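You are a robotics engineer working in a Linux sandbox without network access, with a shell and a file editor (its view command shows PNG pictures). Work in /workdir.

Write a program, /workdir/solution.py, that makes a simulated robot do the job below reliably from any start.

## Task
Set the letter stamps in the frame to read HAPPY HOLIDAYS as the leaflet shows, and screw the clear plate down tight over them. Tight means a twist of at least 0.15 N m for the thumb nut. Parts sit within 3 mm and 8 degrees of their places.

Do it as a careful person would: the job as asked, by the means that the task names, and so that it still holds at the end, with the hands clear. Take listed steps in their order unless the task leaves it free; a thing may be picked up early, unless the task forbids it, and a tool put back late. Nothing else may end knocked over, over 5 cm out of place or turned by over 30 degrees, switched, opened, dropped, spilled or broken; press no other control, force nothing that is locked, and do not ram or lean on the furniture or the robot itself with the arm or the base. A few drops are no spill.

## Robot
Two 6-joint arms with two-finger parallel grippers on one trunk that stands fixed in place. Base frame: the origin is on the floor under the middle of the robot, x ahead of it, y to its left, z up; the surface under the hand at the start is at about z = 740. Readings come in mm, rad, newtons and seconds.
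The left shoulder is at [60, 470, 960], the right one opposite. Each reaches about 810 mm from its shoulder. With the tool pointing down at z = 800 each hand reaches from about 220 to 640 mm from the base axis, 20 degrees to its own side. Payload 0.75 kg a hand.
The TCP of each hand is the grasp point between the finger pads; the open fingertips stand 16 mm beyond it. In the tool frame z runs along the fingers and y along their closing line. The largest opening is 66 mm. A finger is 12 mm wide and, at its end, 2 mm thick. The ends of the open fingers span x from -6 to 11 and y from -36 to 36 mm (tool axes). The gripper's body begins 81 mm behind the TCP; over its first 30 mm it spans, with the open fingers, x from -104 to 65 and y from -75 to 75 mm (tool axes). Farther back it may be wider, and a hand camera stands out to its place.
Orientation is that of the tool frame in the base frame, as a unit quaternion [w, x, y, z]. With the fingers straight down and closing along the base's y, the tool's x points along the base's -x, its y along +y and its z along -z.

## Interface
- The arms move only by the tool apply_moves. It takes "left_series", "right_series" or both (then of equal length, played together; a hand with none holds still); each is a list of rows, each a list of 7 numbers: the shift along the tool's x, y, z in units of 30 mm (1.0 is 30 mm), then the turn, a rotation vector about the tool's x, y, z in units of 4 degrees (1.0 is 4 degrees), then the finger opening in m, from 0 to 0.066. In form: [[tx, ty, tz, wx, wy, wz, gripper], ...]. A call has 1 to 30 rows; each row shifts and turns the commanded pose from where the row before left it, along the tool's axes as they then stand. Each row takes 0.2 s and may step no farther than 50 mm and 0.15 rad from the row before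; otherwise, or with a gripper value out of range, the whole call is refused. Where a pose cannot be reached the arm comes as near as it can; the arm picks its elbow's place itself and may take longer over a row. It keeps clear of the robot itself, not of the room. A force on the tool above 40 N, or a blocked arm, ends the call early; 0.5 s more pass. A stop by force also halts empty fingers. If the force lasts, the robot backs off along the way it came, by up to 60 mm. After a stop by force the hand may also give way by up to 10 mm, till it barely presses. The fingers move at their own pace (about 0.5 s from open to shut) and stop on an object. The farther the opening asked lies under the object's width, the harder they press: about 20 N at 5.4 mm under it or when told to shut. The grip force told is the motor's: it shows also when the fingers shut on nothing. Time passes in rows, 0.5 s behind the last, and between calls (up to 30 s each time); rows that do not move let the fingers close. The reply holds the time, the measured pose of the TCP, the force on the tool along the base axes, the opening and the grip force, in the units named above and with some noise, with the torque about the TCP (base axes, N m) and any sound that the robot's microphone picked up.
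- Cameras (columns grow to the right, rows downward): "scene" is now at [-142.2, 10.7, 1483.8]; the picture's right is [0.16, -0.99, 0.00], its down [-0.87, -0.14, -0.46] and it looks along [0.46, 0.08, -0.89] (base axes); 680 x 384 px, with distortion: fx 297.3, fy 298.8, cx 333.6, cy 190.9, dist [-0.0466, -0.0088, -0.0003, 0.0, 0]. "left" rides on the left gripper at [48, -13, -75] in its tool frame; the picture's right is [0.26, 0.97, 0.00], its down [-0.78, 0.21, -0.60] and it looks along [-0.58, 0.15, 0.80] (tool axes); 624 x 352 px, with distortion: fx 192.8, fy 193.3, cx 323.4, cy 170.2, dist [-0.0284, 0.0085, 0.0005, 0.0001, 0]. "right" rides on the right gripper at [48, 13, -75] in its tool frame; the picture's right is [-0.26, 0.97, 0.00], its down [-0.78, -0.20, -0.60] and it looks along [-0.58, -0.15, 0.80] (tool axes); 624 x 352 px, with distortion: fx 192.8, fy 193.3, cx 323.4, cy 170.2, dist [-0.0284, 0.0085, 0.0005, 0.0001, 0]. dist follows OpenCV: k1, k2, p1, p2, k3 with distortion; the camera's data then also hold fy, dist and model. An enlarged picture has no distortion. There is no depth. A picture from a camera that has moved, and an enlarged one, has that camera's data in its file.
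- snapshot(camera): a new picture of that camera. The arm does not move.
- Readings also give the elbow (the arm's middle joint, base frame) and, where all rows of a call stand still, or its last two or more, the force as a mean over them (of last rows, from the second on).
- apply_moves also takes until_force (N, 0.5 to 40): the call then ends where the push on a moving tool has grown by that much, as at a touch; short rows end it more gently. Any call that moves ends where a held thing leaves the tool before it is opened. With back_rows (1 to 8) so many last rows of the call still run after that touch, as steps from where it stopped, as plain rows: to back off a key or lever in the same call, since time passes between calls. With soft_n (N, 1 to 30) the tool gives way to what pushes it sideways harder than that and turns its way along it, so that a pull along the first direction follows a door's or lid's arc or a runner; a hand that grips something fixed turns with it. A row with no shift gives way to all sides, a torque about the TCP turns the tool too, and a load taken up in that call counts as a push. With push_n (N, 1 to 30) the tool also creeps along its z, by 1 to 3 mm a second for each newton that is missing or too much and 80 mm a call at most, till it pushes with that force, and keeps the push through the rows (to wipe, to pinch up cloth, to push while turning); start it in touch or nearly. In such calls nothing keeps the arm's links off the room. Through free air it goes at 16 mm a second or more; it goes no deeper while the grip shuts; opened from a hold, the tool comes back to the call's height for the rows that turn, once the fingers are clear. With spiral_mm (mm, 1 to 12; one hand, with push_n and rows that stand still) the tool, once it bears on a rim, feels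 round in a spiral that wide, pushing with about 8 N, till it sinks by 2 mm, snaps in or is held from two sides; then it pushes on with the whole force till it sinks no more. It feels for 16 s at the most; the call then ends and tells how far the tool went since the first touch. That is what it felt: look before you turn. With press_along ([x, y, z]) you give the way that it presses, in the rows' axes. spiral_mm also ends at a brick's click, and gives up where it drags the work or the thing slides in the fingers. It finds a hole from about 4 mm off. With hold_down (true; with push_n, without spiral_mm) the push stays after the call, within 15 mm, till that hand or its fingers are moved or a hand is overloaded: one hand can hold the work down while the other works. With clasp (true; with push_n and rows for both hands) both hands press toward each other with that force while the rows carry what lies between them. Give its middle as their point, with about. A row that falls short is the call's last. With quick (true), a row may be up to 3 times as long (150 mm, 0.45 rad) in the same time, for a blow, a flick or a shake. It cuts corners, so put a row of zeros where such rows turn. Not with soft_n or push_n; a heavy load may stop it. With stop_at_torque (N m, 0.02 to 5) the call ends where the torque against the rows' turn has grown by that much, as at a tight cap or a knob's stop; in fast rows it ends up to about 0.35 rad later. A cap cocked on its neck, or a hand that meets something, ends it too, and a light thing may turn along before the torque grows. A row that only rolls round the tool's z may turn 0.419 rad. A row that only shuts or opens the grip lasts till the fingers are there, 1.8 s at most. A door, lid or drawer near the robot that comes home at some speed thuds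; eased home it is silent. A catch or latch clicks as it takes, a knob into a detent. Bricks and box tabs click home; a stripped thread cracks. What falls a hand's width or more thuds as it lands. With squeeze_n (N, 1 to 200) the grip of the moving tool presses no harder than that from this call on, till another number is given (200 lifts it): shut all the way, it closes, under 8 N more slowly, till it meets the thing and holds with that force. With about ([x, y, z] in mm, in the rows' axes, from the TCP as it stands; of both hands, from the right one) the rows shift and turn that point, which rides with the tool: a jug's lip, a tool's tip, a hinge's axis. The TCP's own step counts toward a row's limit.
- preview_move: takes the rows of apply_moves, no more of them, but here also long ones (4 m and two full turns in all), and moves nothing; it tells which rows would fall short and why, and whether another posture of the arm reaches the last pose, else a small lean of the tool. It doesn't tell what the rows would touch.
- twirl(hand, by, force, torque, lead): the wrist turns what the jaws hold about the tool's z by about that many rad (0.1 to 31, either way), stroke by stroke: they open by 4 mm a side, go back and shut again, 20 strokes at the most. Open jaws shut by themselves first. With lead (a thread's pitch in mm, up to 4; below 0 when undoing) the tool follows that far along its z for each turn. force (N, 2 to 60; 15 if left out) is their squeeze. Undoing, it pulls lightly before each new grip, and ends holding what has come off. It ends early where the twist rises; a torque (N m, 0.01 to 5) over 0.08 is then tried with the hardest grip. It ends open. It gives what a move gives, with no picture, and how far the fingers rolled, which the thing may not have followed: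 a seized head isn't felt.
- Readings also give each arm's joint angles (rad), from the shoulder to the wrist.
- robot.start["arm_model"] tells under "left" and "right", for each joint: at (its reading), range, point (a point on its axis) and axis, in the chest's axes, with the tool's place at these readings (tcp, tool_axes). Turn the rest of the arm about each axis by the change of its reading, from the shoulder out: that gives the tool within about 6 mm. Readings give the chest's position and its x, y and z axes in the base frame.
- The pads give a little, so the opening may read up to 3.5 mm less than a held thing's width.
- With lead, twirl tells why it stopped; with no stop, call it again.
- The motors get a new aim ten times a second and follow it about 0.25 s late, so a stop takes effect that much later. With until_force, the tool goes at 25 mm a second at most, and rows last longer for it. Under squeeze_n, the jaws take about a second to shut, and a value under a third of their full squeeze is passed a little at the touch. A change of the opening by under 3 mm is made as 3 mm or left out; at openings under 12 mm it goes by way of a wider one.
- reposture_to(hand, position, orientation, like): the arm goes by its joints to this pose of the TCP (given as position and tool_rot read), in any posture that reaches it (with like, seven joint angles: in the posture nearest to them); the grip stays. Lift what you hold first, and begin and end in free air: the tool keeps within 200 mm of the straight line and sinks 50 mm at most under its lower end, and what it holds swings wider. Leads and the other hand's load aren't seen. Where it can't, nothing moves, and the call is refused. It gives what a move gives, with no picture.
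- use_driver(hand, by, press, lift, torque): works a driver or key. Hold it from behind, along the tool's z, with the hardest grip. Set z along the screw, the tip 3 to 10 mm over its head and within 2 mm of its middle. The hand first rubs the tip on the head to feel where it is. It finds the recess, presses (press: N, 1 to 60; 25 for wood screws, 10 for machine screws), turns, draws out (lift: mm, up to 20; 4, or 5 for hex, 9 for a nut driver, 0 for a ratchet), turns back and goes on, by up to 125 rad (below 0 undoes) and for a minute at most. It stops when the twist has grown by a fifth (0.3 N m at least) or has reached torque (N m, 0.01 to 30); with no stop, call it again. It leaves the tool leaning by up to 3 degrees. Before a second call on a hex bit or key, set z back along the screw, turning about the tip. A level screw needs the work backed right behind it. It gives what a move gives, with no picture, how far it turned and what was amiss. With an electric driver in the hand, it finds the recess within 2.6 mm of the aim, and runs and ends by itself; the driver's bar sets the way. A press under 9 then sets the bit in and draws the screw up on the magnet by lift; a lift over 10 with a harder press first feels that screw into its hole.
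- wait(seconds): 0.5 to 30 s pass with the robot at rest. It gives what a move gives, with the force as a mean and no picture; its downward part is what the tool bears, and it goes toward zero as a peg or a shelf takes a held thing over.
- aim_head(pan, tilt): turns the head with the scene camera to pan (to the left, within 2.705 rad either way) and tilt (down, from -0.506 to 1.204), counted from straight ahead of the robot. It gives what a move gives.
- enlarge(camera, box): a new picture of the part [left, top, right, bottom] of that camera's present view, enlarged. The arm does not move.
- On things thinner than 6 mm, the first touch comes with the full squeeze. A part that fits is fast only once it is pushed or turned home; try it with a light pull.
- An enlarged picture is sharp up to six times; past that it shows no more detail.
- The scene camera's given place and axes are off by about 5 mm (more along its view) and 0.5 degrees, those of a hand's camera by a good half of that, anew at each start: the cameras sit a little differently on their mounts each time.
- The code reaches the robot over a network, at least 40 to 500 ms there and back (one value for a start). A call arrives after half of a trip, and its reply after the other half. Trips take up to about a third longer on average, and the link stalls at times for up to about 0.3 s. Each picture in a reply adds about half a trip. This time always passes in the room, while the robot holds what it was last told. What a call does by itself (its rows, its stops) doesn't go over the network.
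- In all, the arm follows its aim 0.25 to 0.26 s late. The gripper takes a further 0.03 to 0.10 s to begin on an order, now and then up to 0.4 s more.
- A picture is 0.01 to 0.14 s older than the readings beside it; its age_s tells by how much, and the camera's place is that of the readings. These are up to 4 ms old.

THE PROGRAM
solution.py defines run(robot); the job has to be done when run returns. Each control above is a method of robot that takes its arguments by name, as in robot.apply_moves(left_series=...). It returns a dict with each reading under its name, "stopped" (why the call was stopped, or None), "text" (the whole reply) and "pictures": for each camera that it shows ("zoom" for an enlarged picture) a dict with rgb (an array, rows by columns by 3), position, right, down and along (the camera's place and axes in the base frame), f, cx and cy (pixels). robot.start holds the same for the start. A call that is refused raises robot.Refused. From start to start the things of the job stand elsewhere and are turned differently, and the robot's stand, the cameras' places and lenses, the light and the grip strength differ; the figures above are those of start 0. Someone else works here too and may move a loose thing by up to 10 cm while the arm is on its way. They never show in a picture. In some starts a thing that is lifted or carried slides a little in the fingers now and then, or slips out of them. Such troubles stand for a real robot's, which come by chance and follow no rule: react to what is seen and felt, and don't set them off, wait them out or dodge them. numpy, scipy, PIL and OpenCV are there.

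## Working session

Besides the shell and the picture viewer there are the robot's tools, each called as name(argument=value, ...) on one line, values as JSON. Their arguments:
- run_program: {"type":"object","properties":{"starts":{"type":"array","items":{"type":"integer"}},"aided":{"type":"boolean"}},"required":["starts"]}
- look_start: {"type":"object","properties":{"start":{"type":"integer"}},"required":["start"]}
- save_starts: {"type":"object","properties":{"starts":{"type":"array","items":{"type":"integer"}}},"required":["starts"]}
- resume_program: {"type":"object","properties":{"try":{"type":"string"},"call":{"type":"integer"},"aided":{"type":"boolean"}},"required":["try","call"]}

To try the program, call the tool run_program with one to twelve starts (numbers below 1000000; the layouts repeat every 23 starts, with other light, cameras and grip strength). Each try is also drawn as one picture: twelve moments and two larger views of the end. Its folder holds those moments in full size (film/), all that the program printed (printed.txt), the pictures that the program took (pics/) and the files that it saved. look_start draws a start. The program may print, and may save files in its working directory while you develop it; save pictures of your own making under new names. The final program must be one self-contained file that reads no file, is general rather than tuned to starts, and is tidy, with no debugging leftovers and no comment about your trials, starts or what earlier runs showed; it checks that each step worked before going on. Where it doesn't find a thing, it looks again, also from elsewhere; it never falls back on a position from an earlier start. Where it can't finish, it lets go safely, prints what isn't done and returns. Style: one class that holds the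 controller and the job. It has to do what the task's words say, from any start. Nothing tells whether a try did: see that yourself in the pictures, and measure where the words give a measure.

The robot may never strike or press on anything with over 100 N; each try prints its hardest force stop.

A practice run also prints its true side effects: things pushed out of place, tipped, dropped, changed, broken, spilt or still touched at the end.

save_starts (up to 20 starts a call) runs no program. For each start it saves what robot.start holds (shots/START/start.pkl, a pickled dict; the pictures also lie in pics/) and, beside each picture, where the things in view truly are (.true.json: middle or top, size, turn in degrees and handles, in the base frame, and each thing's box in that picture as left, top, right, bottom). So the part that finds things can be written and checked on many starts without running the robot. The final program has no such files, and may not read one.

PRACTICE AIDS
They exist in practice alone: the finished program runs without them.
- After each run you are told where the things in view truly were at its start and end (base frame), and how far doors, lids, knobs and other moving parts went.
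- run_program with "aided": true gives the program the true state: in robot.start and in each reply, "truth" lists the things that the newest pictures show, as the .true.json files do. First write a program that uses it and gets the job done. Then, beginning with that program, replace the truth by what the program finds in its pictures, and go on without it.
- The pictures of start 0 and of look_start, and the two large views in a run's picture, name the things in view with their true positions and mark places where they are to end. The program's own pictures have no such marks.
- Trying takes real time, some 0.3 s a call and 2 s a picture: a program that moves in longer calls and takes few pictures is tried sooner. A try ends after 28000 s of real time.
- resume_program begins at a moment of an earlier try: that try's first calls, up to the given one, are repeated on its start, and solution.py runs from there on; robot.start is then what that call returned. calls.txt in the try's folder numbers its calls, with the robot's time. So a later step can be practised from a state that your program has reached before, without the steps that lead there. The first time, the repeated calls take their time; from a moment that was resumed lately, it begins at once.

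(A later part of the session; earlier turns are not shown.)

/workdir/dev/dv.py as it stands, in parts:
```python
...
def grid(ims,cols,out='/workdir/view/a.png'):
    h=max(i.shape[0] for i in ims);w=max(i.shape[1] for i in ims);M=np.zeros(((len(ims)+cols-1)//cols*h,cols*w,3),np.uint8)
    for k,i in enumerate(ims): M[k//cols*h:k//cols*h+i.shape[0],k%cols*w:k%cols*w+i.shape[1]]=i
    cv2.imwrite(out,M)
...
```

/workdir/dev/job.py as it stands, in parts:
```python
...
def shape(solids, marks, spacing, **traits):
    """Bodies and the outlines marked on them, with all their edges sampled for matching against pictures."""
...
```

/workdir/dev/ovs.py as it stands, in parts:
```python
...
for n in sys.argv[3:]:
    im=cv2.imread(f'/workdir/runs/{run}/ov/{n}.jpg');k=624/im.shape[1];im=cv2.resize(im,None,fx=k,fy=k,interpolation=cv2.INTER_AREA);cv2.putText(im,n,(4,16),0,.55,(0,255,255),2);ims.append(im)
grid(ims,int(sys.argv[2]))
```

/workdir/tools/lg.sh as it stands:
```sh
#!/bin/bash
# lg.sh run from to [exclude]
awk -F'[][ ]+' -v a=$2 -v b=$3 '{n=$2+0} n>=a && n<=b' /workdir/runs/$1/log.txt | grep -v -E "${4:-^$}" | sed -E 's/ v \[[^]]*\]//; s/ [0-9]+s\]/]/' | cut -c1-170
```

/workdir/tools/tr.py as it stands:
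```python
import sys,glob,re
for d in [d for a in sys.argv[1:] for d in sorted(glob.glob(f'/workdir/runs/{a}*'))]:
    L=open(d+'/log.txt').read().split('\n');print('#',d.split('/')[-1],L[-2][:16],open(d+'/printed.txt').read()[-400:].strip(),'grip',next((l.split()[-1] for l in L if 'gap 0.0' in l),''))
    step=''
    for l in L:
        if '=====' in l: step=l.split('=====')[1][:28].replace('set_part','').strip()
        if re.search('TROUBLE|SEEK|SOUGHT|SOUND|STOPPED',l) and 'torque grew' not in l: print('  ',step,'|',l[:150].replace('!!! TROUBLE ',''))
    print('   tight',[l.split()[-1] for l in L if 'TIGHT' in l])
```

run_program(starts=[46,47,48,49,50,51,52,53,54,55,56,57])

```text
start 46: the program ran to its end; ended at 1519 s after 804 calls; force stops 0; side effects: none; picture: runs/031_start46/film.png
truly, at the start (base frame, mm): stamp frame middle [495.0, -1.0, 764.0], turned 164.0 degrees; red letter stamp middle [661.0, 150.0, 755.0], turned 31.0 degrees; red letter stamp middle [600.0, 304.0, 764.0], turned -90.0 degrees; blue letter stamp middle [600.0, 256.0, 764.0], turned -90.0 degrees; green letter stamp middle [386.0, 215.0, 755.0], turned -171.0 degrees; green letter stamp middle [679.0, 273.0, 755.0], turned 100.0 degrees; yellow letter stamp middle [550.0, 304.0, 764.0], turned -90.0 degrees; purple letter stamp middle [550.0, 256.0, 764.0], turned -90.0 degrees; orange letter stamp middle [668.0, 379.0, 755.0], turned -149.0 degrees; pink letter stamp middle [432.0, 238.0, 755.0], turned -82.0 degrees; pink letter stamp middle [500.0, 304.0, 764.0], turned -90.0 degrees; teal letter stamp middle [500.0, 256.0, 764.0], turned -90.0 degrees; brown letter stamp middle [438.0, 325.0, 755.0], turned -163.0 degrees; brown letter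 stamp middle [271.0, -247.0, 755.0], turned 67.0 degrees; clear keeper plate middle [562.0, -254.0, 774.0], turned -89.0 degrees; thumb nut middle [374.0, -160.0, 747.0], turned 15.0 degrees
truly, at the end (base frame, mm): stamp frame middle [336.0, 37.0, 764.0], turned 94.0 degrees; red letter stamp middle [353.0, 70.0, 757.0], turned 95.0 degrees; red letter stamp middle [317.0, 15.0, 757.0], turned 94.0 degrees; green letter stamp middle [319.0, -6.0, 757.0], turned 94.0 degrees; green letter stamp middle [361.0, -34.0, 757.0], turned 95.0 degrees; yellow letter stamp middle [356.0, 28.0, 757.0], turned 94.0 degrees; purple letter stamp middle [358.0, 7.0, 757.0], turned 94.0 degrees; orange letter stamp middle [360.0, -14.0, 757.0], turned 94.0 degrees; pink letter stamp middle [314.0, 57.0, 757.0], turned 94.0 degrees; pink letter stamp middle [316.0, 36.0, 757.0], turned 94.0 degrees; teal letter stamp middle [350.0, 112.0, 757.0], turned 94.0 degrees; brown letter stamp middle [313.0, 77.0, 757.0], turned 94.0 degrees; brown letter stamp middle [351.0, 91.0, 757.0], turned 94.0 degrees; clear keeper plate middle [335.0, 38.0, 786.0], turned 94.0 degrees; thumb nut middle [343.0, -63.0, 784.0], turned 117.0 degrees; thumb nut middle [328.0, 137.0, 784.0], turned 179.0 degrees
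Done. Twist on the nuts: 0.23 N m, 0.23 N m

start 47: the program ran to its end; ended at 1581 s after 779 calls; force stops 0; side effects: none; picture: runs/031_start47/film.png
truly, at the start (base frame, mm): stamp frame middle [506.0, 11.0, 764.0], turned 132.0 degrees; red letter stamp middle [465.0, 165.0, 755.0], turned 127.0 degrees; red letter stamp middle [600.0, 304.0, 764.0], turned -90.0 degrees; blue letter stamp middle [600.0, 256.0, 764.0], turned -90.0 degrees; green letter stamp middle [444.0, 431.0, 755.0], turned 150.0 degrees; green letter stamp middle [596.0, 420.0, 755.0], turned 40.0 degrees; yellow letter stamp middle [550.0, 304.0, 764.0], turned -90.0 degrees; purple letter stamp middle [550.0, 256.0, 764.0], turned -90.0 degrees; orange letter stamp middle [380.0, 398.0, 755.0], turned 115.0 degrees; pink letter stamp middle [402.0, 289.0, 755.0], turned -180.0 degrees; pink letter stamp middle [500.0, 304.0, 764.0], turned -90.0 degrees; teal letter stamp middle [500.0, 256.0, 764.0], turned -90.0 degrees; brown letter stamp middle [676.0, 250.0, 755.0], turned -1.0 degrees; brown letter stamp middle [723.0, -216.0, 755.0], turned -98.0 degrees; clear keeper plate middle [586.0, -244.0, 774.0], turned -89.0 degrees; thumb nut middle [350.0, -114.0, 747.0], turned -137.0 degrees
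truly, at the end (base frame, mm): stamp frame middle [337.0, 39.0, 764.0], turned 99.0 degrees; red letter stamp middle [353.0, 73.0, 757.0], turned 99.0 degrees; red letter stamp middle [321.0, 16.0, 757.0], turned 99.0 degrees; blue letter stamp middle [356.0, 52.0, 757.0], turned 99.0 degrees; green letter stamp middle [368.0, -30.0, 757.0], turned 98.0 degrees; green letter stamp middle [324.0, -5.0, 757.0], turned 98.0 degrees; yellow letter stamp middle [359.0, 32.0, 757.0], turned -81.0 degrees; purple letter stamp middle [362.0, 11.0, 757.0], turned 98.0 degrees; orange letter stamp middle [365.0, -10.0, 757.0], turned -82.0 degrees; pink letter stamp middle [315.0, 57.0, 757.0], turned 98.0 degrees; pink letter stamp middle [318.0, 37.0, 757.0], turned 99.0 degrees; teal letter stamp middle [346.0, 115.0, 757.0], turned 99.0 degrees; brown letter stamp middle [311.0, 78.0, 757.0], turned 99.0 degrees; brown letter stamp middle [349.0, 94.0, 757.0], turned 99.0 degrees; clear keeper plate middle [338.0, 40.0, 786.0], turned 99.0 degrees; thumb nut middle [352.0, -60.0, 784.0], turned 1.0 degrees
Done. Twist on the nuts: 0.23 N m, 0.23 N m

start 48: the program ran to its end; ended at 1140 s after 644 calls; force stops 0; side effects: none; picture: runs/031_start48/film.png
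truly, at the start (base frame, mm): stamp frame middle [511.0, 9.0, 764.0], turned -135.0 degrees; red letter stamp middle [527.0, 151.0, 755.0], turned 10.0 degrees; red letter stamp middle [600.0, 304.0, 764.0], turned -90.0 degrees; blue letter stamp middle [600.0, 256.0, 764.0], turned -90.0 degrees; green letter stamp middle [676.0, 232.0, 755.0], turned -46.0 degrees; green letter stamp middle [391.0, 246.0, 755.0], turned -71.0 degrees; yellow letter stamp middle [550.0, 304.0, 764.0], turned -90.0 degrees; purple letter stamp middle [550.0, 256.0, 764.0], turned -90.0 degrees; orange letter stamp middle [658.0, 108.0, 755.0], turned -20.0 degrees; pink letter stamp middle [611.0, 150.0, 755.0], turned -73.0 degrees; pink letter stamp middle [500.0, 304.0, 764.0], turned -90.0 degrees; teal letter stamp middle [500.0, 256.0, 764.0], turned -90.0 degrees; brown letter stamp middle [462.0, 437.0, 755.0], turned -149.0 degrees; brown letter stamp middle [686.0, -255.0, 755.0], turned -153.0 degrees; clear keeper plate middle [580.0, -240.0, 774.0], turned -90.0 degrees; thumb nut middle [424.0, -336.0, 747.0], turned 172.0 degrees
truly, at the end (base frame, mm): stamp frame middle [338.0, 51.0, 764.0], turned -94.0 degrees; red letter stamp middle [316.0, 21.0, 757.0], turned -94.0 degrees; blue letter stamp middle [318.0, 42.0, 757.0], turned -94.0 degrees; green letter stamp middle [324.0, 125.0, 757.0], turned -95.0 degrees; green letter stamp middle [361.0, 91.0, 757.0], turned -94.0 degrees; yellow letter stamp middle [319.0, 63.0, 757.0], turned 86.0 degrees; purple letter stamp middle [320.0, 84.0, 757.0], turned -94.0 degrees; orange letter stamp middle [322.0, 105.0, 757.0], turned 85.0 degrees; pink letter stamp middle [356.0, 28.0, 757.0], turned -94.0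 degrees; pink letter stamp middle [358.0, 49.0, 757.0], turned -94.0 degrees; teal letter stamp middle [313.0, -21.0, 757.0], turned -94.0 degrees; brown letter stamp middle [355.0, 8.0, 757.0], turned -94.0 degrees; brown letter stamp middle [314.0, 0.0, 757.0], turned -94.0 degrees; clear keeper plate middle [337.0, 50.0, 786.0], turned -94.0 degrees; thumb nut middle [346.0, 150.0, 784.0], turned 124.0 degrees; thumb nut middle [331.0, -49.0, 784.0], turned -161.0 degrees
Done. Twist on the nuts: 0.24 N m, 0.23 N m

start 49: the program ran to its end; ended at 1193 s after 684 calls; force stops 0; side effects: none; picture: runs/031_start49/film.png
truly, at the start (base frame, mm): stamp frame middle [494.0, 45.0, 764.0], turned 6.0 degrees; red letter stamp middle [449.0, 237.0, 755.0], turned 7.0 degrees; red letter stamp middle [600.0, 304.0, 764.0], turned -90.0 degrees; blue letter stamp middle [600.0, 256.0, 764.0], turned -90.0 degrees; green letter stamp middle [474.0, 131.0, 755.0], turned 46.0 degrees; green letter stamp middle [439.0, 303.0, 755.0], turned 57.0 degrees; yellow letter stamp middle [550.0, 304.0, 764.0], turned -90.0 degrees; purple letter stamp middle [550.0, 256.0, 764.0], turned -90.0 degrees; orange letter stamp middle [559.0, -45.0, 755.0], turned -104.0 degrees; pink letter stamp middle [344.0, 216.0, 755.0], turned -111.0 degrees; pink letter stamp middle [500.0, 304.0, 764.0], turned -90.0 degrees; teal letter stamp middle [500.0, 256.0, 764.0], turned -90.0 degrees; brown letter stamp middle [330.0, 129.0, 755.0], turned -99.0 degrees; brown letter stamp middle [681.0, -301.0, 755.0], turned -10.0 degrees; clear keeper plate middle [580.0, -240.0, 774.0], turned -90.0 degrees; thumb nut middle [427.0, -311.0, 747.0], turned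 -12.0 degrees
truly, at the end (base frame, mm): stamp frame middle [338.0, 35.0, 764.0], turned 82.0 degrees; red letter stamp middle [361.0, 64.0, 757.0], turned 82.0 degrees; red letter stamp middle [315.0, 17.0, 757.0], turned 82.0 degrees; blue letter stamp middle [359.0, 43.0, 757.0], turned 83.0 degrees; green letter stamp middle [348.0, -40.0, 757.0], turned 82.0 degrees; green letter stamp middle [312.0, -4.0, 757.0], turned 82.0 degrees; yellow letter stamp middle [356.0, 22.0, 757.0], turned 82.0 degrees; purple letter stamp middle [353.0, 1.0, 757.0], turned 82.0 degrees; orange letter stamp middle [351.0, -19.0, 757.0], turned -98.0 degrees; pink letter stamp middle [321.0, 59.0, 757.0], turned 82.0 degrees; pink letter stamp middle [318.0, 38.0, 757.0], turned 83.0 degrees; teal letter stamp middle [367.0, 106.0, 757.0], turned 82.0 degrees; brown letter stamp middle [323.0, 80.0, 757.0], turned 82.0 degrees; brown letter stamp middle [364.0, 84.0, 757.0], turned 82.0 degrees; clear keeper plate middle [338.0, 36.0, 786.0], turned 82.0 degrees; thumb nut middle [325.0, -64.0, 784.0], turned -104.0 degrees
Done. Twist on the nuts: 0.24 N m, 0.24 N m

start 50: the program ran to its end; ended at 1453 s after 750 calls; force stops 0; side effects: none; picture: runs/031_start50/film.png
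truly, at the start (base frame, mm): stamp frame middle [537.0, 25.0, 764.0], turned -86.0 degrees; red letter stamp middle [380.0, 118.0, 755.0], turned -76.0 degrees; red letter stamp middle [600.0, 304.0, 764.0], turned -90.0 degrees; blue letter stamp middle [600.0, 256.0, 764.0], turned -90.0 degrees; green letter stamp middle [554.0, 423.0, 755.0], turned -62.0 degrees; green letter stamp middle [642.0, 430.0, 755.0], turned -7.0 degrees; yellow letter stamp middle [550.0, 304.0, 764.0], turned -90.0 degrees; purple letter stamp middle [550.0, 256.0, 764.0], turned -90.0 degrees; orange letter stamp middle [430.0, 79.0, 755.0], turned 99.0 degrees; pink letter stamp middle [350.0, 209.0, 755.0], turned 157.0 degrees; pink letter stamp middle [500.0, 304.0, 764.0], turned -90.0 degrees; teal letter stamp middle [500.0, 256.0, 764.0], turned -90.0 degrees; brown letter stamp middle [616.0, -71.0, 755.0], turned 86.0 degrees; brown letter stamp middle [453.0, 10.0, 755.0], turned 108.0 degrees; clear keeper plate middle [580.0, -240.0, 774.0], turned -90.0 degrees; thumb nut middle [400.0, -351.0, 747.0], turned 77.0 degrees
truly, at the end (base frame, mm): stamp frame middle [332.0, 55.0, 764.0], turned -85.0 degrees; red letter stamp middle [315.0, 22.0, 757.0], turned -84.0 degrees; red letter stamp middle [349.0, 78.0, 757.0], turned -84.0 degrees; blue letter stamp middle [313.0, 43.0, 757.0], turned -84.0 degrees; green letter stamp middle [347.0, 98.0, 757.0], turned -85.0 degrees; green letter stamp middle [305.0, 126.0, 757.0], turned -84.0 degrees; yellow letter stamp middle [311.0, 64.0, 757.0], turned 96.0 degrees; purple letter stamp middle [309.0, 84.0, 757.0], turned -84.0 degrees; orange letter stamp middle [307.0, 105.0, 757.0], turned 96.0 degrees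; pink letter stamp middle [352.0, 57.0, 757.0], turned -85.0 degrees; teal letter stamp middle [319.0, -20.0, 757.0], turned -84.0 degrees; brown letter stamp middle [355.0, 15.0, 757.0], turned -85.0 degrees; brown letter stamp middle [317.0, 1.0, 757.0], turned -85.0 degrees; clear keeper plate middle [331.0, 55.0, 786.0], turned -84.0 degrees; thumb nut middle [322.0, 154.0, 784.0], turned 59.0 degrees; thumb nut middle [341.0, -45.0, 784.0], turned 62.0 degrees
Done. Twist on the nuts: 0.23 N m, 0.23 N m

start 51: the program ran to its end; ended at 1317 s after 776 calls; force stops 0; side effects: none; picture: runs/031_start51/film.png
truly, at the start (base frame, mm): stamp frame middle [492.0, 59.0, 764.0], turned 80.0 degrees; red letter stamp middle [613.0, 489.0, 755.0], turned 105.0 degrees; red letter stamp middle [600.0, 354.0, 764.0], turned -90.0 degrees; blue letter stamp middle [600.0, 306.0, 764.0], turned -90.0 degrees; green letter stamp middle [321.0, 211.0, 755.0], turned 18.0 degrees; green letter stamp middle [662.0, 212.0, 755.0], turned 161.0 degrees; yellow letter stamp middle [550.0, 354.0, 764.0], turned -90.0 degrees; purple letter stamp middle [550.0, 306.0, 764.0], turned -90.0 degrees; orange letter stamp middle [621.0, 111.0, 755.0], turned 36.0 degrees; pink letter stamp middle [345.0, 286.0, 755.0], turned 15.0 degrees; pink letter stamp middle [500.0, 354.0, 764.0], turned -90.0 degrees; teal letter stamp middle [500.0, 306.0, 764.0], turned -90.0 degrees; brown letter stamp middle [395.0, 178.0, 755.0], turned -153.0 degrees; brown letter stamp middle [543.0, -109.0, 763.0], turned -44.0 degrees; clear keeper plate middle [603.0, -218.0, 774.0], turned -96.0 degrees; thumb nut middle [307.0, -34.0, 747.0], turned 122.0 degrees
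truly, at the end (base frame, mm): stamp frame middle [342.0, 38.0, 764.0], turned 83.0 degrees; red letter stamp middle [365.0, 67.0, 757.0], turned 84.0 degrees; red letter stamp middle [320.0, 19.0, 757.0], turned 84.0 degrees; blue letter stamp middle [363.0, 46.0, 757.0], turned 83.0 degrees; green letter stamp middle [317.0, -2.0, 757.0], turned 83.0 degrees; green letter stamp middle [353.0, -37.0, 757.0], turned 84.0 degrees; yellow letter stamp middle [361.0, 25.0, 757.0], turned 84.0 degrees; purple letter stamp middle [358.0, 4.0, 757.0], turned 83.0 degrees; orange letter stamp middle [355.0, -16.0, 757.0], turned 84.0 degrees; pink letter stamp middle [324.0, 61.0, 757.0], turned 84.0 degrees; pink letter stamp middle [322.0, 40.0, 757.0], turned 84.0 degrees; teal letter stamp middle [370.0, 109.0, 757.0], turned 84.0 degrees; brown letter stamp middle [327.0, 82.0, 757.0], turned 84.0 degrees; brown letter stamp middle [368.0, 88.0, 757.0], turned 83.0 degrees; clear keeper plate middle [342.0, 39.0, 786.0], turned -97.0 degrees; thumb nut middle [278.0, 279.0, 747.0], turned 105.0 degrees
Stopped, as the frame is not where it was. Not done: thumb nut, thumb nut.

start 52: the program ran to its end; ended at 1258 s after 731 calls; force stops 0; side effects: none; picture: runs/031_start52/film.png
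truly, at the start (base frame, mm): stamp frame middle [498.0, 35.0, 764.0], turned 170.0 degrees; red letter stamp middle [594.0, 449.0, 755.0], turned 32.0 degrees; red letter stamp middle [600.0, 304.0, 764.0], turned -90.0 degrees; blue letter stamp middle [600.0, 256.0, 764.0], turned -90.0 degrees; green letter stamp middle [417.0, 321.0, 755.0], turned 75.0 degrees; green letter stamp middle [394.0, 151.0, 755.0], turned 56.0 degrees; yellow letter stamp middle [550.0, 304.0, 764.0], turned -90.0 degrees; purple letter stamp middle [550.0, 256.0, 764.0], turned -90.0 degrees; orange letter stamp middle [540.0, 431.0, 755.0], turned 66.0 degrees; pink letter stamp middle [733.0, 333.0, 755.0], turned 120.0 degrees; pink letter stamp middle [500.0, 304.0, 764.0], turned -90.0 degrees; teal letter stamp middle [500.0, 256.0, 764.0], turned -90.0 degrees; brown letter stamp middle [767.0, 406.0, 755.0], turned 51.0 degrees; brown letter stamp middle [493.0, -58.0, 755.0], turned 156.0 degrees; clear keeper plate middle [607.0, -233.0, 774.0], turned -97.0 degrees; thumb nut middle [387.0, -319.0, 747.0], turned -100.0 degrees
truly, at the end (base frame, mm): stamp frame middle [349.0, 44.0, 764.0], turned 87.0 degrees; red letter stamp middle [328.0, 24.0, 757.0], turned 87.0 degrees; red letter stamp middle [371.0, 75.0, 757.0], turned 87.0 degrees; blue letter stamp middle [369.0, 54.0, 757.0], turned 87.0 degrees; green letter stamp middle [327.0, 4.0, 757.0], turned 87.0 degrees; green letter stamp middle [365.0, -30.0, 757.0], turned 87.0 degrees; yellow letter stamp middle [369.0, 33.0, 757.0], turned 87.0 degrees; purple letter stamp middle [368.0, 12.0, 757.0], turned 87.0 degrees; orange letter stamp middle [366.0, -9.0, 757.0], turned -93.0 degrees; pink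 letter stamp middle [330.0, 66.0, 757.0], turned 87.0 degrees; pink letter stamp middle [330.0, 45.0, 757.0], turned 87.0 degrees; teal letter stamp middle [373.0, 117.0, 757.0], turned 87.0 degrees; brown letter stamp middle [372.0, 96.0, 757.0], turned 87.0 degrees; brown letter stamp middle [332.0, 87.0, 757.0], turned 87.0 degrees; clear keeper plate middle [349.0, 45.0, 786.0], turned -93.0 degrees; thumb nut middle [344.0, -55.0, 784.0], turned -130.0 degrees
Done. Twist on the nuts: 0.23 N m, 0.23 N m

start 53: the program ran to its end; ended at 1207 s after 677 calls; force stops 0; side effects: none; picture: runs/031_start53/film.png
truly, at the start (base frame, mm): stamp frame middle [539.0, 75.0, 764.0], turned -90.0 degrees; red letter stamp middle [424.0, 269.0, 755.0], turned -24.0 degrees; red letter stamp middle [600.0, 354.0, 764.0], turned -90.0 degrees; blue letter stamp middle [600.0, 306.0, 764.0], turned -90.0 degrees; green letter stamp middle [410.0, 510.0, 755.0], turned 21.0 degrees; green letter stamp middle [388.0, 368.0, 755.0], turned -39.0 degrees; yellow letter stamp middle [550.0, 354.0, 764.0], turned -90.0 degrees; purple letter stamp middle [550.0, 306.0, 764.0], turned -90.0 degrees; orange letter stamp middle [412.0, -29.0, 755.0], turned -47.0 degrees; pink letter stamp middle [618.0, 73.0, 755.0], turned -135.0 degrees; pink letter stamp middle [500.0, 354.0, 764.0], turned -90.0 degrees; teal letter stamp middle [500.0, 306.0, 764.0], turned -90.0 degrees; brown letter stamp middle [497.0, 468.0, 755.0], turned -93.0 degrees; brown letter stamp middle [382.0, -297.0, 755.0], turned -104.0 degrees; clear keeper plate middle [563.0, -192.0, 774.0], turned -98.0 degrees; thumb nut middle [391.0, -178.0, 747.0], turned -162.0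 degrees
truly, at the end (base frame, mm): stamp frame middle [341.0, 53.0, 764.0], turned -94.0 degrees; red letter stamp middle [319.0, 23.0, 757.0], turned -94.0 degrees; red letter stamp middle [363.0, 72.0, 757.0], turned -94.0 degrees; blue letter stamp middle [320.0, 44.0, 757.0], turned -94.0 degrees; green letter stamp middle [364.0, 93.0, 757.0], turned -94.0 degrees; green letter stamp middle [326.0, 127.0, 757.0], turned -94.0 degrees; yellow letter stamp middle [322.0, 65.0, 757.0], turned -94.0 degrees; purple letter stamp middle [323.0, 85.0, 757.0], turned -94.0 degrees; orange letter stamp middle [325.0, 107.0, 757.0], turned 86.0 degrees; pink letter stamp middle [361.0, 52.0, 757.0], turned -94.0 degrees; teal letter stamp middle [317.0, -19.0, 757.0], turned -93.0 degrees; brown letter stamp middle [358.0, 10.0, 757.0], turned -94.0 degrees; brown letter stamp middle [318.0, 2.0, 757.0], turned -93.0 degrees; clear keeper plate middle [341.0, 52.0, 786.0], turned -93.0 degrees; thumb nut middle [348.0, 153.0, 784.0], turned 108.0 degrees; thumb nut middle [335.0, -47.0, 784.0], turned 170.0 degrees
Done. Twist on the nuts: 0.24 N m, 0.23 N m

start 54: the program ran to its end; ended at 1442 s after 718 calls; force stops 0; side effects: none; picture: runs/031_start54/film.png
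truly, at the start (base frame, mm): stamp frame middle [545.0, 15.0, 764.0], turned -1.0 degrees; red letter stamp middle [412.0, 94.0, 755.0], turned 165.0 degrees; red letter stamp middle [600.0, 304.0, 764.0], turned -90.0 degrees; blue letter stamp middle [600.0, 256.0, 764.0], turned -90.0 degrees; green letter stamp middle [313.0, 215.0, 755.0], turned -94.0 degrees; green letter stamp middle [392.0, 416.0, 755.0], turned -171.0 degrees; yellow letter stamp middle [550.0, 304.0, 764.0], turned -90.0 degrees; purple letter stamp middle [550.0, 256.0, 764.0], turned -90.0 degrees; orange letter stamp middle [518.0, 131.0, 755.0], turned 144.0 degrees; pink letter stamp middle [640.0, 314.0, 755.0], turned 119.0 degrees; pink letter stamp middle [500.0, 304.0, 764.0], turned -90.0 degrees; teal letter stamp middle [500.0, 256.0, 764.0], turned -90.0 degrees; brown letter stamp middle [662.0, 150.0, 755.0], turned 139.0 degrees; brown letter stamp middle [423.0, -277.0, 755.0], turned 25.0 degrees; clear keeper plate middle [591.0, -263.0, 774.0], turned -94.0 degrees; thumb nut middle [394.0, -164.0, 747.0], turned 100.0 degrees
truly, at the end (base frame, mm): stamp frame middle [337.0, 45.0, 764.0], turned 85.0 degrees; red letter stamp middle [360.0, 74.0, 757.0], turned 85.0 degrees; red letter stamp middle [315.0, 25.0, 757.0], turned 85.0 degrees; blue letter stamp middle [358.0, 53.0, 757.0], turned 85.0 degrees; green letter stamp middle [350.0, -30.0, 757.0], turned 85.0 degrees; green letter stamp middle [313.0, 5.0, 757.0], turned 85.0 degrees; yellow letter stamp middle [356.0, 33.0, 757.0], turned 85.0 degrees; purple letter stamp middle [354.0, 12.0, 757.0], turned 85.0 degrees; orange letter stamp middle [353.0, -9.0, 757.0], turned 85.0 degrees; pink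 letter stamp middle [319.0, 67.0, 757.0], turned 85.0 degrees; pink letter stamp middle [317.0, 46.0, 757.0], turned 85.0 degrees; teal letter stamp middle [363.0, 116.0, 757.0], turned 85.0 degrees; brown letter stamp middle [361.0, 95.0, 757.0], turned 85.0 degrees; brown letter stamp middle [321.0, 88.0, 757.0], turned 85.0 degrees; clear keeper plate middle [338.0, 45.0, 786.0], turned -95.0 degrees; thumb nut middle [328.0, -55.0, 784.0], turned 62.0 degrees
Done. Twist on the nuts: 0.23 N m, 0.23 N m

start 55: the program ran to its end; ended at 1375 s after 656 calls; force stops 0; side effects: none; picture: runs/031_start55/film.png
truly, at the start (base frame, mm): stamp frame middle [494.0, 119.0, 764.0], turned -109.0 degrees; red letter stamp middle [460.0, 565.0, 755.0], turned -85.0 degrees; red letter stamp middle [600.0, 404.0, 764.0], turned -90.0 degrees; blue letter stamp middle [600.0, 356.0, 764.0], turned -90.0 degrees; green letter stamp middle [617.0, 127.0, 755.0], turned -71.0 degrees; green letter stamp middle [358.0, 519.0, 755.0], turned 20.0 degrees; yellow letter stamp middle [550.0, 404.0, 764.0], turned -90.0 degrees; purple letter stamp middle [550.0, 356.0, 764.0], turned -90.0 degrees; orange letter stamp middle [685.0, 390.0, 755.0], turned -12.0 degrees; pink letter stamp middle [382.0, 367.0, 755.0], turned -173.0 degrees; pink letter stamp middle [500.0, 404.0, 764.0], turned -90.0 degrees; teal letter stamp middle [500.0, 356.0, 764.0], turned -90.0 degrees; brown letter stamp middle [606.0, 230.0, 755.0], turned 24.0 degrees; brown letter stamp middle [583.0, -321.0, 755.0], turned 64.0 degrees; clear keeper plate middle [576.0, -137.0, 774.0], turned -88.0 degrees; thumb nut middle [670.0, -157.0, 747.0], turned -163.0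 degrees
truly, at the end (base frame, mm): stamp frame middle [327.0, 66.0, 764.0], turned -98.0 degrees; red letter stamp middle [302.0, 38.0, 757.0], turned -98.0 degrees; red letter stamp middle [349.0, 84.0, 757.0], turned -98.0 degrees; blue letter stamp middle [305.0, 59.0, 757.0], turned -99.0 degrees; green letter stamp middle [318.0, 141.0, 757.0], turned -99.0 degrees; green letter stamp middle [352.0, 104.0, 757.0], turned -98.0 degrees; yellow letter stamp middle [308.0, 80.0, 757.0], turned 81.0 degrees; purple letter stamp middle [312.0, 100.0, 757.0], turned -99.0 degrees; orange letter stamp middle [315.0, 121.0, 757.0], turned 81.0 degrees; pink letter stamp middle [343.0, 43.0, 757.0], turned -99.0 degrees; pink letter stamp middle [347.0, 63.0, 757.0], turned -99.0 degrees; teal letter stamp middle [296.0, -3.0, 757.0], turned -98.0 degrees; brown letter stamp middle [299.0, 17.0, 757.0], turned -98.0 degrees; brown letter stamp middle [340.0, 22.0, 757.0], turned -98.0 degrees; clear keeper plate middle [326.0, 66.0, 786.0], turned -99.0 degrees; thumb nut middle [312.0, -33.0, 784.0], turned 105.0 degrees
Done. Twist on the nuts: 0.25 N m, 0.23 N m

start 56: the program ran to its end; ended at 1315 s after 718 calls; force stops 0; side effects: none; picture: runs/031_start56/film.png
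truly, at the start (base frame, mm): stamp frame middle [520.0, 22.0, 764.0], turned -93.0 degrees; red letter stamp middle [359.0, 164.0, 755.0], turned -128.0 degrees; red letter stamp middle [600.0, 304.0, 764.0], turned -90.0 degrees; blue letter stamp middle [600.0, 256.0, 764.0], turned -90.0 degrees; green letter stamp middle [623.0, 114.0, 755.0], turned -3.0 degrees; green letter stamp middle [504.0, 426.0, 755.0], turned 126.0 degrees; yellow letter stamp middle [550.0, 304.0, 764.0], turned -90.0 degrees; purple letter stamp middle [550.0, 256.0, 764.0], turned -90.0 degrees; orange letter stamp middle [664.0, 179.0, 755.0], turned -15.0 degrees; pink letter stamp middle [684.0, 345.0, 755.0], turned -104.0 degrees; pink letter stamp middle [500.0, 304.0, 764.0], turned -90.0 degrees; teal letter stamp middle [500.0, 256.0, 764.0], turned -90.0 degrees; brown letter stamp middle [401.0, 314.0, 755.0], turned -4.0 degrees; brown letter stamp middle [431.0, 111.0, 755.0], turned -5.0 degrees; clear keeper plate middle [593.0, -253.0, 774.0], turned -92.0 degrees; thumb nut middle [422.0, -215.0, 747.0], turned 153.0 degrees
truly, at the end (base frame, mm): stamp frame middle [326.0, 68.0, 764.0], turned -87.0 degrees; red letter stamp middle [308.0, 35.0, 757.0], turned -87.0 degrees; red letter stamp middle [345.0, 90.0, 757.0], turned -87.0 degrees; blue letter stamp middle [307.0, 56.0, 757.0], turned -87.0 degrees; green letter stamp middle [303.0, 140.0, 757.0], turned -87.0 degrees; green letter stamp middle [344.0, 110.0, 757.0], turned -88.0 degrees; yellow letter stamp middle [306.0, 77.0, 757.0], turned 93.0 degrees; purple letter stamp middle [305.0, 98.0, 757.0], turned -87.0 degrees; orange letter stamp middle [304.0, 119.0, 757.0], turned 93.0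 degrees; pink letter stamp middle [347.0, 48.0, 757.0], turned -87.0 degrees; pink letter stamp middle [346.0, 68.0, 757.0], turned -87.0 degrees; teal letter stamp middle [310.0, -7.0, 757.0], turned -87.0 degrees; brown letter stamp middle [348.0, 26.0, 757.0], turned -87.0 degrees; brown letter stamp middle [309.0, 14.0, 757.0], turned -87.0 degrees; clear keeper plate middle [326.0, 68.0, 786.0], turned -87.0 degrees; thumb nut middle [331.0, -32.0, 784.0], turned -108.0 degrees
Done. Twist on the nuts: 0.24 N m, 0.23 N m

start 57: the program ran to its end; ended at 1282 s after 684 calls; force stops 0; side effects: none; picture: runs/031_start57/film.png
truly, at the start (base frame, mm): stamp frame middle [523.0, -2.0, 764.0], turned -34.0 degrees; red letter stamp middle [540.0, 438.0, 755.0], turned 83.0 degrees; red letter stamp middle [600.0, 304.0, 764.0], turned -90.0 degrees; blue letter stamp middle [600.0, 256.0, 764.0], turned -90.0 degrees; green letter stamp middle [390.0, 355.0, 755.0], turned -144.0 degrees; green letter stamp middle [425.0, 432.0, 755.0], turned 20.0 degrees; yellow letter stamp middle [550.0, 304.0, 764.0], turned -90.0 degrees; purple letter stamp middle [550.0, 256.0, 764.0], turned -90.0 degrees; orange letter stamp middle [486.0, 145.0, 755.0], turned -176.0 degrees; pink letter stamp middle [612.0, 141.0, 755.0], turned 102.0 degrees; pink letter stamp middle [500.0, 304.0, 764.0], turned -90.0 degrees; teal letter stamp middle [500.0, 256.0, 764.0], turned -90.0 degrees; brown letter stamp middle [408.0, 196.0, 755.0], turned 29.0 degrees; brown letter stamp middle [521.0, -139.0, 763.0], turned 79.0 degrees; clear keeper plate middle [563.0, -246.0, 774.0], turned -99.0 degrees; thumb nut middle [618.0, -286.0, 749.0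], turned 88.0 degrees
truly, at the end (base frame, mm): stamp frame middle [340.0, 50.0, 764.0], turned -85.0 degrees; red letter stamp middle [323.0, 17.0, 757.0], turned -85.0 degrees; red letter stamp middle [358.0, 72.0, 757.0], turned -85.0 degrees; blue letter stamp middle [321.0, 38.0, 757.0], turned -85.0 degrees; green letter stamp middle [356.0, 93.0, 757.0], turned -85.0 degrees; green letter stamp middle [314.0, 121.0, 757.0], turned -85.0 degrees; yellow letter stamp middle [319.0, 59.0, 757.0], turned -86.0 degrees; purple letter stamp middle [318.0, 80.0, 757.0], turned -85.0 degrees; orange letter stamp middle [316.0, 101.0, 757.0], turned 95.0 degrees; pink letter stamp middle [361.0, 31.0, 757.0], turned -85.0 degrees; pink letter stamp middle [360.0, 51.0, 757.0], turned -85.0 degrees; teal letter stamp middle [326.0, -25.0, 757.0], turned -85.0 degrees; brown letter stamp middle [324.0, -5.0, 757.0], turned -85.0 degrees; brown letter stamp middle [363.0, 10.0, 757.0], turned -85.0 degrees; clear keeper plate middle [340.0, 49.0, 786.0], turned 95.0 degrees; thumb nut middle [348.0, -50.0, 784.0], turned -152.0 degrees
Done. Twist on the nuts: 0.25 N m, 0.26 N m
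```

```bash
cd /workdir; python3 tools/tr.py 031 | cut -c1-150
```

```text
# 031_start46 [801 1508s]  SEA Done. Twist on the nuts: 0.23 N m, 0.23 N m grip 33.0
   stamp O (-52.5, -2 | [269 512s] it is not where it was
   screw_on (100.0, 0, 32) | [631 1158s] the frame is not where it was
   screw_on (100.0, 0, 32) | [646 1186s] the frame is not where it was
   screw_on (100.0, 0, 32) | [658 1198s] STOPPED apply_moves stopped in row 21 (right hand): the held thing left the tool; the commanded pose is now t
   screw_on (100.0, 0, 32) | [658 1198s] SOUND ['heard: thud']
   screw_on (100.0, 0, 32) | [659 1206s] it slipped out of the fingers
   tight ['0.23', '0.23']
# 031_start47 [776 1569s]  SEA Done. Twist on the nuts: 0.23 N m, 0.23 N m grip 33.2
   stamp P (21.0, 20. | [187 380s] it is not where it was
   stamp I (-10.5, -2 | [406 853s] it does not go down
   stamp A (31.5, -20 | [455 930s] it does not go down
   tight ['0.23', '0.23']
# 031_start48 [641 1128s]  SEA Done. Twist on the nuts: 0.24 N m, 0.23 N m grip 32.9
   tight ['0.24', '0.23']
# 031_start49 [681 1182s]  SEA Done. Twist on the nuts: 0.24 N m, 0.24 N m grip 33.1
   tight ['0.24', '0.24']
# 031_start50 [747 1440s]  SEA Done. Twist on the nuts: 0.23 N m, 0.23 N m grip 27.9
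   stamp H (-73.5, -2 | [338 666s] the fingers are held up
   tight ['0.23', '0.23']
# 031_start51 [773 1306s] !!!  Stopped, as the frame is not where it was. Not done: thumb nut, thumb nut. grip 33.1
   stamp O (-52.5, -2 | [311 531s] it is not where it was
   stamp O (-52.5, -2 | [349 599s] it does not go down
   stamp Y (52.5, -20 | [477 801s] the fingers are held up
   screw_on (-100.0, 0, 32) | [589 970s] it does not sit right
   screw_on (-100.0, 0, 32) | [595 994s] the frame is not where it was
   screw_on (-100.0, 0, 32) | [609 1018s] the frame is not where it was
   screw_on (-100.0, 0, 32) | [624 1044s] the frame is not where it was
   screw_on (-100.0, 0, 32) | [639 1070s] the frame is not where it was
   screw_on (-100.0, 0, 32) | [654 1097s] the frame is not where it was
   screw_on (-100.0, 0, 32) | [669 1123s] the frame is not where it was
   screw_on (-100.0, 0, 32) | [684 1149s] the frame is not where it was
   screw_on (-100.0, 0, 32) | [699 1175s] the frame is not where it was
   screw_on (-100.0, 0, 32) | [713 1200s] the frame is not where it was
   screw_on (-100.0, 0, 32) | [728 1226s] the frame is not where it was
   screw_on (-100.0, 0, 32) | [743 1252s] the frame is not where it was
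   screw_on (-100.0, 0, 32) | [758 1279s] the frame is not where it was
   screw_on (-100.0, 0, 32) | [773 1306s] the frame is not where it was
   tight []
# 031_start52 [728 1247s]  SEA Done. Twist on the nuts: 0.23 N m, 0.23 N m grip 27.1
   clear plate (0, 0, | [498 849s] the fingers are held up
   tight ['0.23', '0.23']
# 031_start53 [674 1195s]  SEA Done. Twist on the nuts: 0.24 N m, 0.23 N m grip 32.9
   stamp H (-42.0, 20 | [145 268s] it does not go down
   stamp Y (42.0, 20. | [253 429s] it does not go down
   tight ['0.24', '0.23']
# 031_start54 [715 1430s]  SEA Done. Twist on the nuts: 0.23 N m, 0.23 N m grip 33.1
   screw_on (100.0, 0, 32) | [627 1252s] the frame is not where it was
   tight ['0.23', '0.23']
# 031_start55 [653 1361s]  SEA Done. Twist on the nuts: 0.25 N m, 0.23 N m grip 27.1
   tight ['0.25', '0.23']
# 031_start56 [715 1303s]  SEA Done. Twist on the nuts: 0.24 N m, 0.23 N m grip 21.8
   stamp Y (42.0, 20. | [265 487s] it does not go down
   clear plate (0, 0, | [492 860s] it does not go down
   tight ['0.24', '0.23']
# 031_start57 [681 1271s]  SEA Done. Twist on the nuts: 0.25 N m, 0.26 N m grip 33.1
   stamp Y (42.0, 20. | [222 418s] it is not where it was
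   tight ['0.25', '0.26']
```

```bash
cd /workdir; tools/lg.sh 031_start51 560 612 "settle|gap" | head -70; echo; tools/lg.sh 031_start46 625 660 "settle|gap" | head -50
```

```text
[562]   sink 2.5 miss [-0.4, -0.6, -1.0] F [-1.8, -1.4, -1.8]
[563]   sink 2.5 miss [-0.4, -0.1, 2.7] F [-1.3, -2.2, -0.3]
[566]   m189 frame 0.78 [338.8, 39.9, 758.3] y84.4 t0.1 d [-0.3, 0.0, 0.8] 0.1
[566]   m190 clear plate 0.87 [339.1, 40.8, 790.7] y84.4 t0.3 d [0.7, 1.5, -0.4] 0.2
[566]  SEAT clear plate True [1.0, -0.2, 32.4] y-0.1 t0.3
[566] ===== screw_on (-100.0, 0, 32)
[566]  plan thumb nut right lean 10 depth 3.5 w25  [0.58, -0.72, 1.46, 0.24, 0.72, -0.79] 0.1s
[566]  plan thumb nut left lean 10 depth 3.5 w25  [-0.67, -1.01, 2.06, -0.15, 0.62, 2.62] 0.1s
[566]  plan thumb nut right lean 10 depth 3.5 w25  [0.58, -0.72, 1.46, 0.24, 0.72, -0.79] 0.1s
[569]   m191 thumb nut 0.73 [437.8, -176.3, 749.0] y6.9 t0.4 d [0.2, -0.4, -0.2] 6.1
[569]  plan thumb nut right lean 10 depth 3.5 w25  [0.57, -0.72, 1.45, 0.26, 0.74, -0.93] 0.1s
[576]   m192 thumb nut 0.76 [437.7, -177.1, 782.5] y7.2 t0.5 d [0.4, -0.2, -0.4] 0.5
[576]   grip True [0.7, 0.2, 14.1] moved [0.2, -0.4, 0.4] [0.0, -0.1, -0.5]
[576]  plan thumb nut right lean 10 True [329.1, -59.6, 790.2] y-125.6 t0.1 [1.03, -0.66, 1.17, -0.12, 1.15, 2.08] 0.1s
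[580]   m193 thumb nut 0.79 [329.1, -59.6, 817.2] y-126.1 t0.3 d [0.1, -0.4, -0.7] 0.6
[580]   grip True [0.4, -0.0, 14.9] moved [-0.3, -0.2, 0.8] [0.2, 0.1, 0.6]
[580]   m194 frame 0.80 [338.0, 39.9, 757.6] y84.4 t0.0 d [-0.8, -0.0, 0.1] 0.0
[583]   m195 thumb nut 0.78 [327.8, -59.5, 799.1] y-125.5 t0.1 d [-0.0, 0.2, 0.2] 0.2
[583]   grip True [0.5, 0.1, 14.7] moved [0.1, 0.1, -0.2] [-0.1, 0.1, -0.2]
[583]   m196 frame 0.73 [338.1, 39.9, 757.8] y84.5 t0.0 d [-2.5, 0.3, 0.3] 1.6
[583]   m197 frame 0.73 [338.1, 39.9, 757.8] y84.5 t0.0 d [0.1, 0.0, 0.3] 0.1
[583]   m198 frame 0.73 [338.1, 39.9, 757.8] y84.5 t0.0 d [-2.5, 0.3, 0.3] 1.6
[585]   sink 2.5 miss [0.1, 0.2, -0.2] F [4.5, 6.9, -1.3]
[586]   sink 2.5 miss [-0.5, -0.1, 2.7] F [3.2, 6.4, 5.9]
[589]   m199 frame 0.77 [337.9, 39.1, 757.7] y84.3 t0.0 d [-0.2, -0.8, 0.2] 0.1
[589]   m200 thumb nut 0.74 [327.9, -59.9, 793.3] y-125.3 t0.3 d [0.2, 0.1, 0.9] 0.6
[589]  SEAT thumb nut False [-99.6, 0.1, 35.6] y150.4 t179.7
[589] !!! TROUBLE it does not sit right
[589]  plan thumb nut left lean 50 depth 3.5 w25  [-0.88, -0.54, 1.22, -1.17, 0.76, 1.9] 3.9s
[595]   m201 frame 0.00
[595]   m202 frame 0.00
[595]   m203 frame 0.00
[595] !!! TROUBLE the frame is not where it was
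[605] SURVEY frame [337.3, 39.4, 759.0] y84.1 t0.3
[605]   overview m204
[605]  plan thumb nut left lean 50 depth 3.5 w25  [-0.88, -0.54, 1.22, -1.17, 0.76, 1.9] 3.7s
[609]   m205 frame 0.00
[609]   m206 frame 0.00
[609]   m207 frame 0.00
[609] !!! TROUBLE the frame is not where it was

[625]   m206 thumb nut 0.66 [717.8, -249.0, 783.4] y20.5 t0.4 d [0.5, 0.6, -0.8] 0.7
[625]   grip True [-0.9, 0.0, 16.7] moved [-0.1, 0.2, 1.1] [-0.5, -0.1, -0.4]
[625]  plan thumb nut right lean 40 True [335.7, 134.9, 790.0] y92.4 t0.0 [0.98, -0.35, 0.72, 0.72, 0.84, -1.27] 0.1s
[629]   m207 thumb nut 0.78 [335.7, 137.4, 815.1] y91.0 t3.0 d [-0.2, 1.4, -1.5] 3.4
[629]   grip True [-1.0, -0.1, 18.7] moved [-0.1, -0.1, 2.0] [1.0, 3.1, 0.9]
[629]   m208 frame 0.75 [340.3, 35.4, 757.9] y92.4 t0.0 d [0.3, 0.3, 0.4] 0.0
[629]   m209 frame 0.00
[629]   m210 frame 0.75 [340.3, 35.4, 757.9] y92.4 t0.0 d [0.3, 0.3, 0.4] 0.0
[631]   m211 thumb nut 0.71 [337.0, 134.3, 800.4] y92.0 t0.2 d [0.1, -0.5, 0.2] 0.1
[631]   grip True [-0.7, -0.1, 18.3] moved [0.3, 0.0, -0.5] [0.0, -0.1, 0.1]
[631]   m212 frame 0.00
[631]   m213 frame 0.00
[631]   m214 frame 0.00
[631] !!! TROUBLE the frame is not where it was
[642] SURVEY frame [340.5, 35.3, 757.2] y92.4 t0.2; thumb nut [151.3, -700.0, 1011.7] y-66.0 t42.9
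[642]   overview m215
[642]  plan thumb nut right lean 43 True [336.4, 135.2, 789.3] y92.4 t0.2 [0.96, -0.35, 0.74, 0.82, 0.85, -1.37] 0.1s
[646]   m216 thumb nut 0.77 [337.4, 134.8, 817.6] y92.2 t0.3 d [-0.0, 0.2, -0.1] 0.3
[646]   grip True [-0.8, -0.1, 18.5] moved [-0.1, -0.0, 0.2] [0.0, 0.1, 0.2]
[646]   m217 frame 0.00
[646]   m218 frame 0.00
[646]   m219 frame 0.00
[646] !!! TROUBLE the frame is not where it was
[657] SURVEY frame [340.5, 35.4, 757.2] y92.4 t0.3; thumb nut [150.8, -701.1, 1012.0] y-66.6 t43.0
[657]   overview m220
[657]  plan thumb nut right lean 43 True [336.4, 135.2, 789.4] y92.4 t0.3 [0.96, -0.35, 0.74, 0.82, 0.85, -1.38] 0.1s
[658] STOPPED apply_moves stopped in row 21 (right hand): the held thing left the tool; the commanded pose is now th
[658] SOUND ['heard: thud']
[659] !!! TROUBLE it slipped out of the fingers
```

```bash
cd /workdir/dev; python3 - <<'E'
from dv import *
ims=[]
for run,ns in (('031_start51',(199,200,201)),('031_start46',(208,212,217))):
    for n in ns:
        im=cv2.imread(f'/workdir/runs/{run}/ov/{n}.jpg');k=624/im.shape[1];im=cv2.resize(im,None,fx=k,fy=k,interpolation=cv2.INTER_AREA);cv2.putText(im,f'{run[-2:]} {n}',(4,16),0,.55,(0,255,255),2);ims.append(im)
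grid(ims,3)
E
cd ..; tools/lg.sh 031_start54 620 628 "settle|gap"; tools/lg.sh 031_start46 660 700 "settle|gap" | head -30
```

```text
[621]   m239 thumb nut 0.67 [338.5, 143.9, 796.1] y-125.3 t0.2 d [-0.2, -0.4, 0.3] 0.6
[621]   grip True [0.1, 0.6, 18.0] moved [0.2, 0.1, -0.5] [0.3, -0.1, 0.6]
[621]   m240 frame 0.77 [332.9, 46.4, 754.0] y85.9 t0.1 d [4.9, 0.2, -3.5] 2.4
[623]   sink 2.5 miss [-0.5, -0.6, 0.2] F [-2.5, -6.1, -2.0]
[624]   sink 2.5 miss [0.1, 0.6, 1.4] F [3.8, 8.2, -1.6]
[627]   m241 frame 0.35 [333.0, 43.9, 757.4] y86.9 t0.0 d [0.0, -2.5, -0.1] 1.0
[627]   m242 frame 0.34 [333.3, 44.0, 757.2] y87.1 t0.0 d [0.4, -2.4, -0.3] 1.2
[627]   m243 frame 0.35 [333.0, 43.9, 757.4] y86.9 t0.0 d [0.0, -2.5, -0.1] 1.0
[627] !!! TROUBLE the frame is not where it was
[668] SURVEY thumb nut [336.7, -519.7, 749.2] y-5.1 t0.0
[668]   overview m221
[668]  plan thumb nut right lean 30 depth 0.5 w25  [0.22, -1.01, 2.24, -1.01, 0.62, 2.54] 0.1s
[668]  plan thumb nut right lean 30 depth 0.5 w25  [0.22, -1.01, 2.24, -1.01, 0.62, 2.54] 0.1s
[672]   m222 thumb nut 0.72 [337.4, -522.6, 746.3] y11.5 t0.9 d [0.7, -2.9, -2.9] 16.6
[672]  plan thumb nut right lean -10 depth 0.5 w25  [-0.22, -1.0, 2.04, 0.08, 0.69, 0.31] 3.2s
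[675]   m223 thumb nut 0.62 [336.9, -523.0, 746.1] y11.1 t179.7 d [-0.5, -0.4, -0.2] 0.8
[680]   m224 thumb nut 0.60 [336.3, -523.2, 777.3] y11.8 t179.1 d [0.0, -0.2, -2.2] 0.6
[680]   grip True [-0.8, 0.0, 18.1] moved [-0.5, -0.2, 2.1] [0.3, 0.2, -0.5]
[680]  plan thumb nut right lean -10 False [420.0, 0.0, 744.8] y-135.0 t180.0 [0.97, -0.34, 0.68, -0.15, 1.13, -2.1] 3.6s
[684]   m225 thumb nut 0.66 [422.5, -1.6, 784.5] y-135.3 t179.5 d [0.3, -0.2, 2.0] 0.4
[684]   grip True [-0.1, 0.3, 16.2] moved [0.7, 0.2, -1.9] [0.1, 0.2, 0.4]
[686]   sink 2.5 miss [0.7, 0.7, 3.1] F [-6.0, -9.7, -1.0]
[688]  plan thumb nut left lean -40 depth 0.5 w25  [-0.7, -0.31, 0.81, -0.74, 1.1, -1.28] 3.7s
[694]   m226 thumb nut 0.47 [419.8, -0.7, 743.0] y-134.3 t176.7 d [-0.9, -1.4, -1.8] 3.4
[694]   m227 thumb nut 0.46 [418.2, -0.9, 739.1] y-134.0 t167.3 d [-2.5, -1.5, -5.7] 24.0
[694]   m228 thumb nut 0.48 [418.6, -1.1, 740.4] y75.7 t14.1 d [-2.1, -1.8, -4.4] 139.4
[694]  plan thumb nut left lean -43 depth 0.5 w25  [-0.69, -0.3, 0.82, -0.81, 1.11, -1.24] 3.6s
[699]   m229 thumb nut 0.43 [418.2, -0.1, 772.2] y-134.3 t174.6 d [-0.6, 0.1, -1.4] 2.4
[699]   m230 thumb nut 0.43 [418.2, -0.1, 772.2] y-134.3 t174.6 d [-0.6, 0.1, -1.4] 2.4
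[699]   m231 thumb nut 0.43 [418.2, -0.1, 772.2] y-134.3 t174.6 d [-0.6, 0.1, -1.4] 37.6
[699]   grip True [-1.3, 0.6, 17.2] moved [-0.8, 0.5, 1.2] [-0.6, 2.3, -0.2]
[699]  plan thumb nut left lean 52 False [340.0, 260.0, 752.4] y-15.0 t90.0 [-0.15, -0.73, 1.95, -1.13, 1.01, 2.78] 3.8s
```

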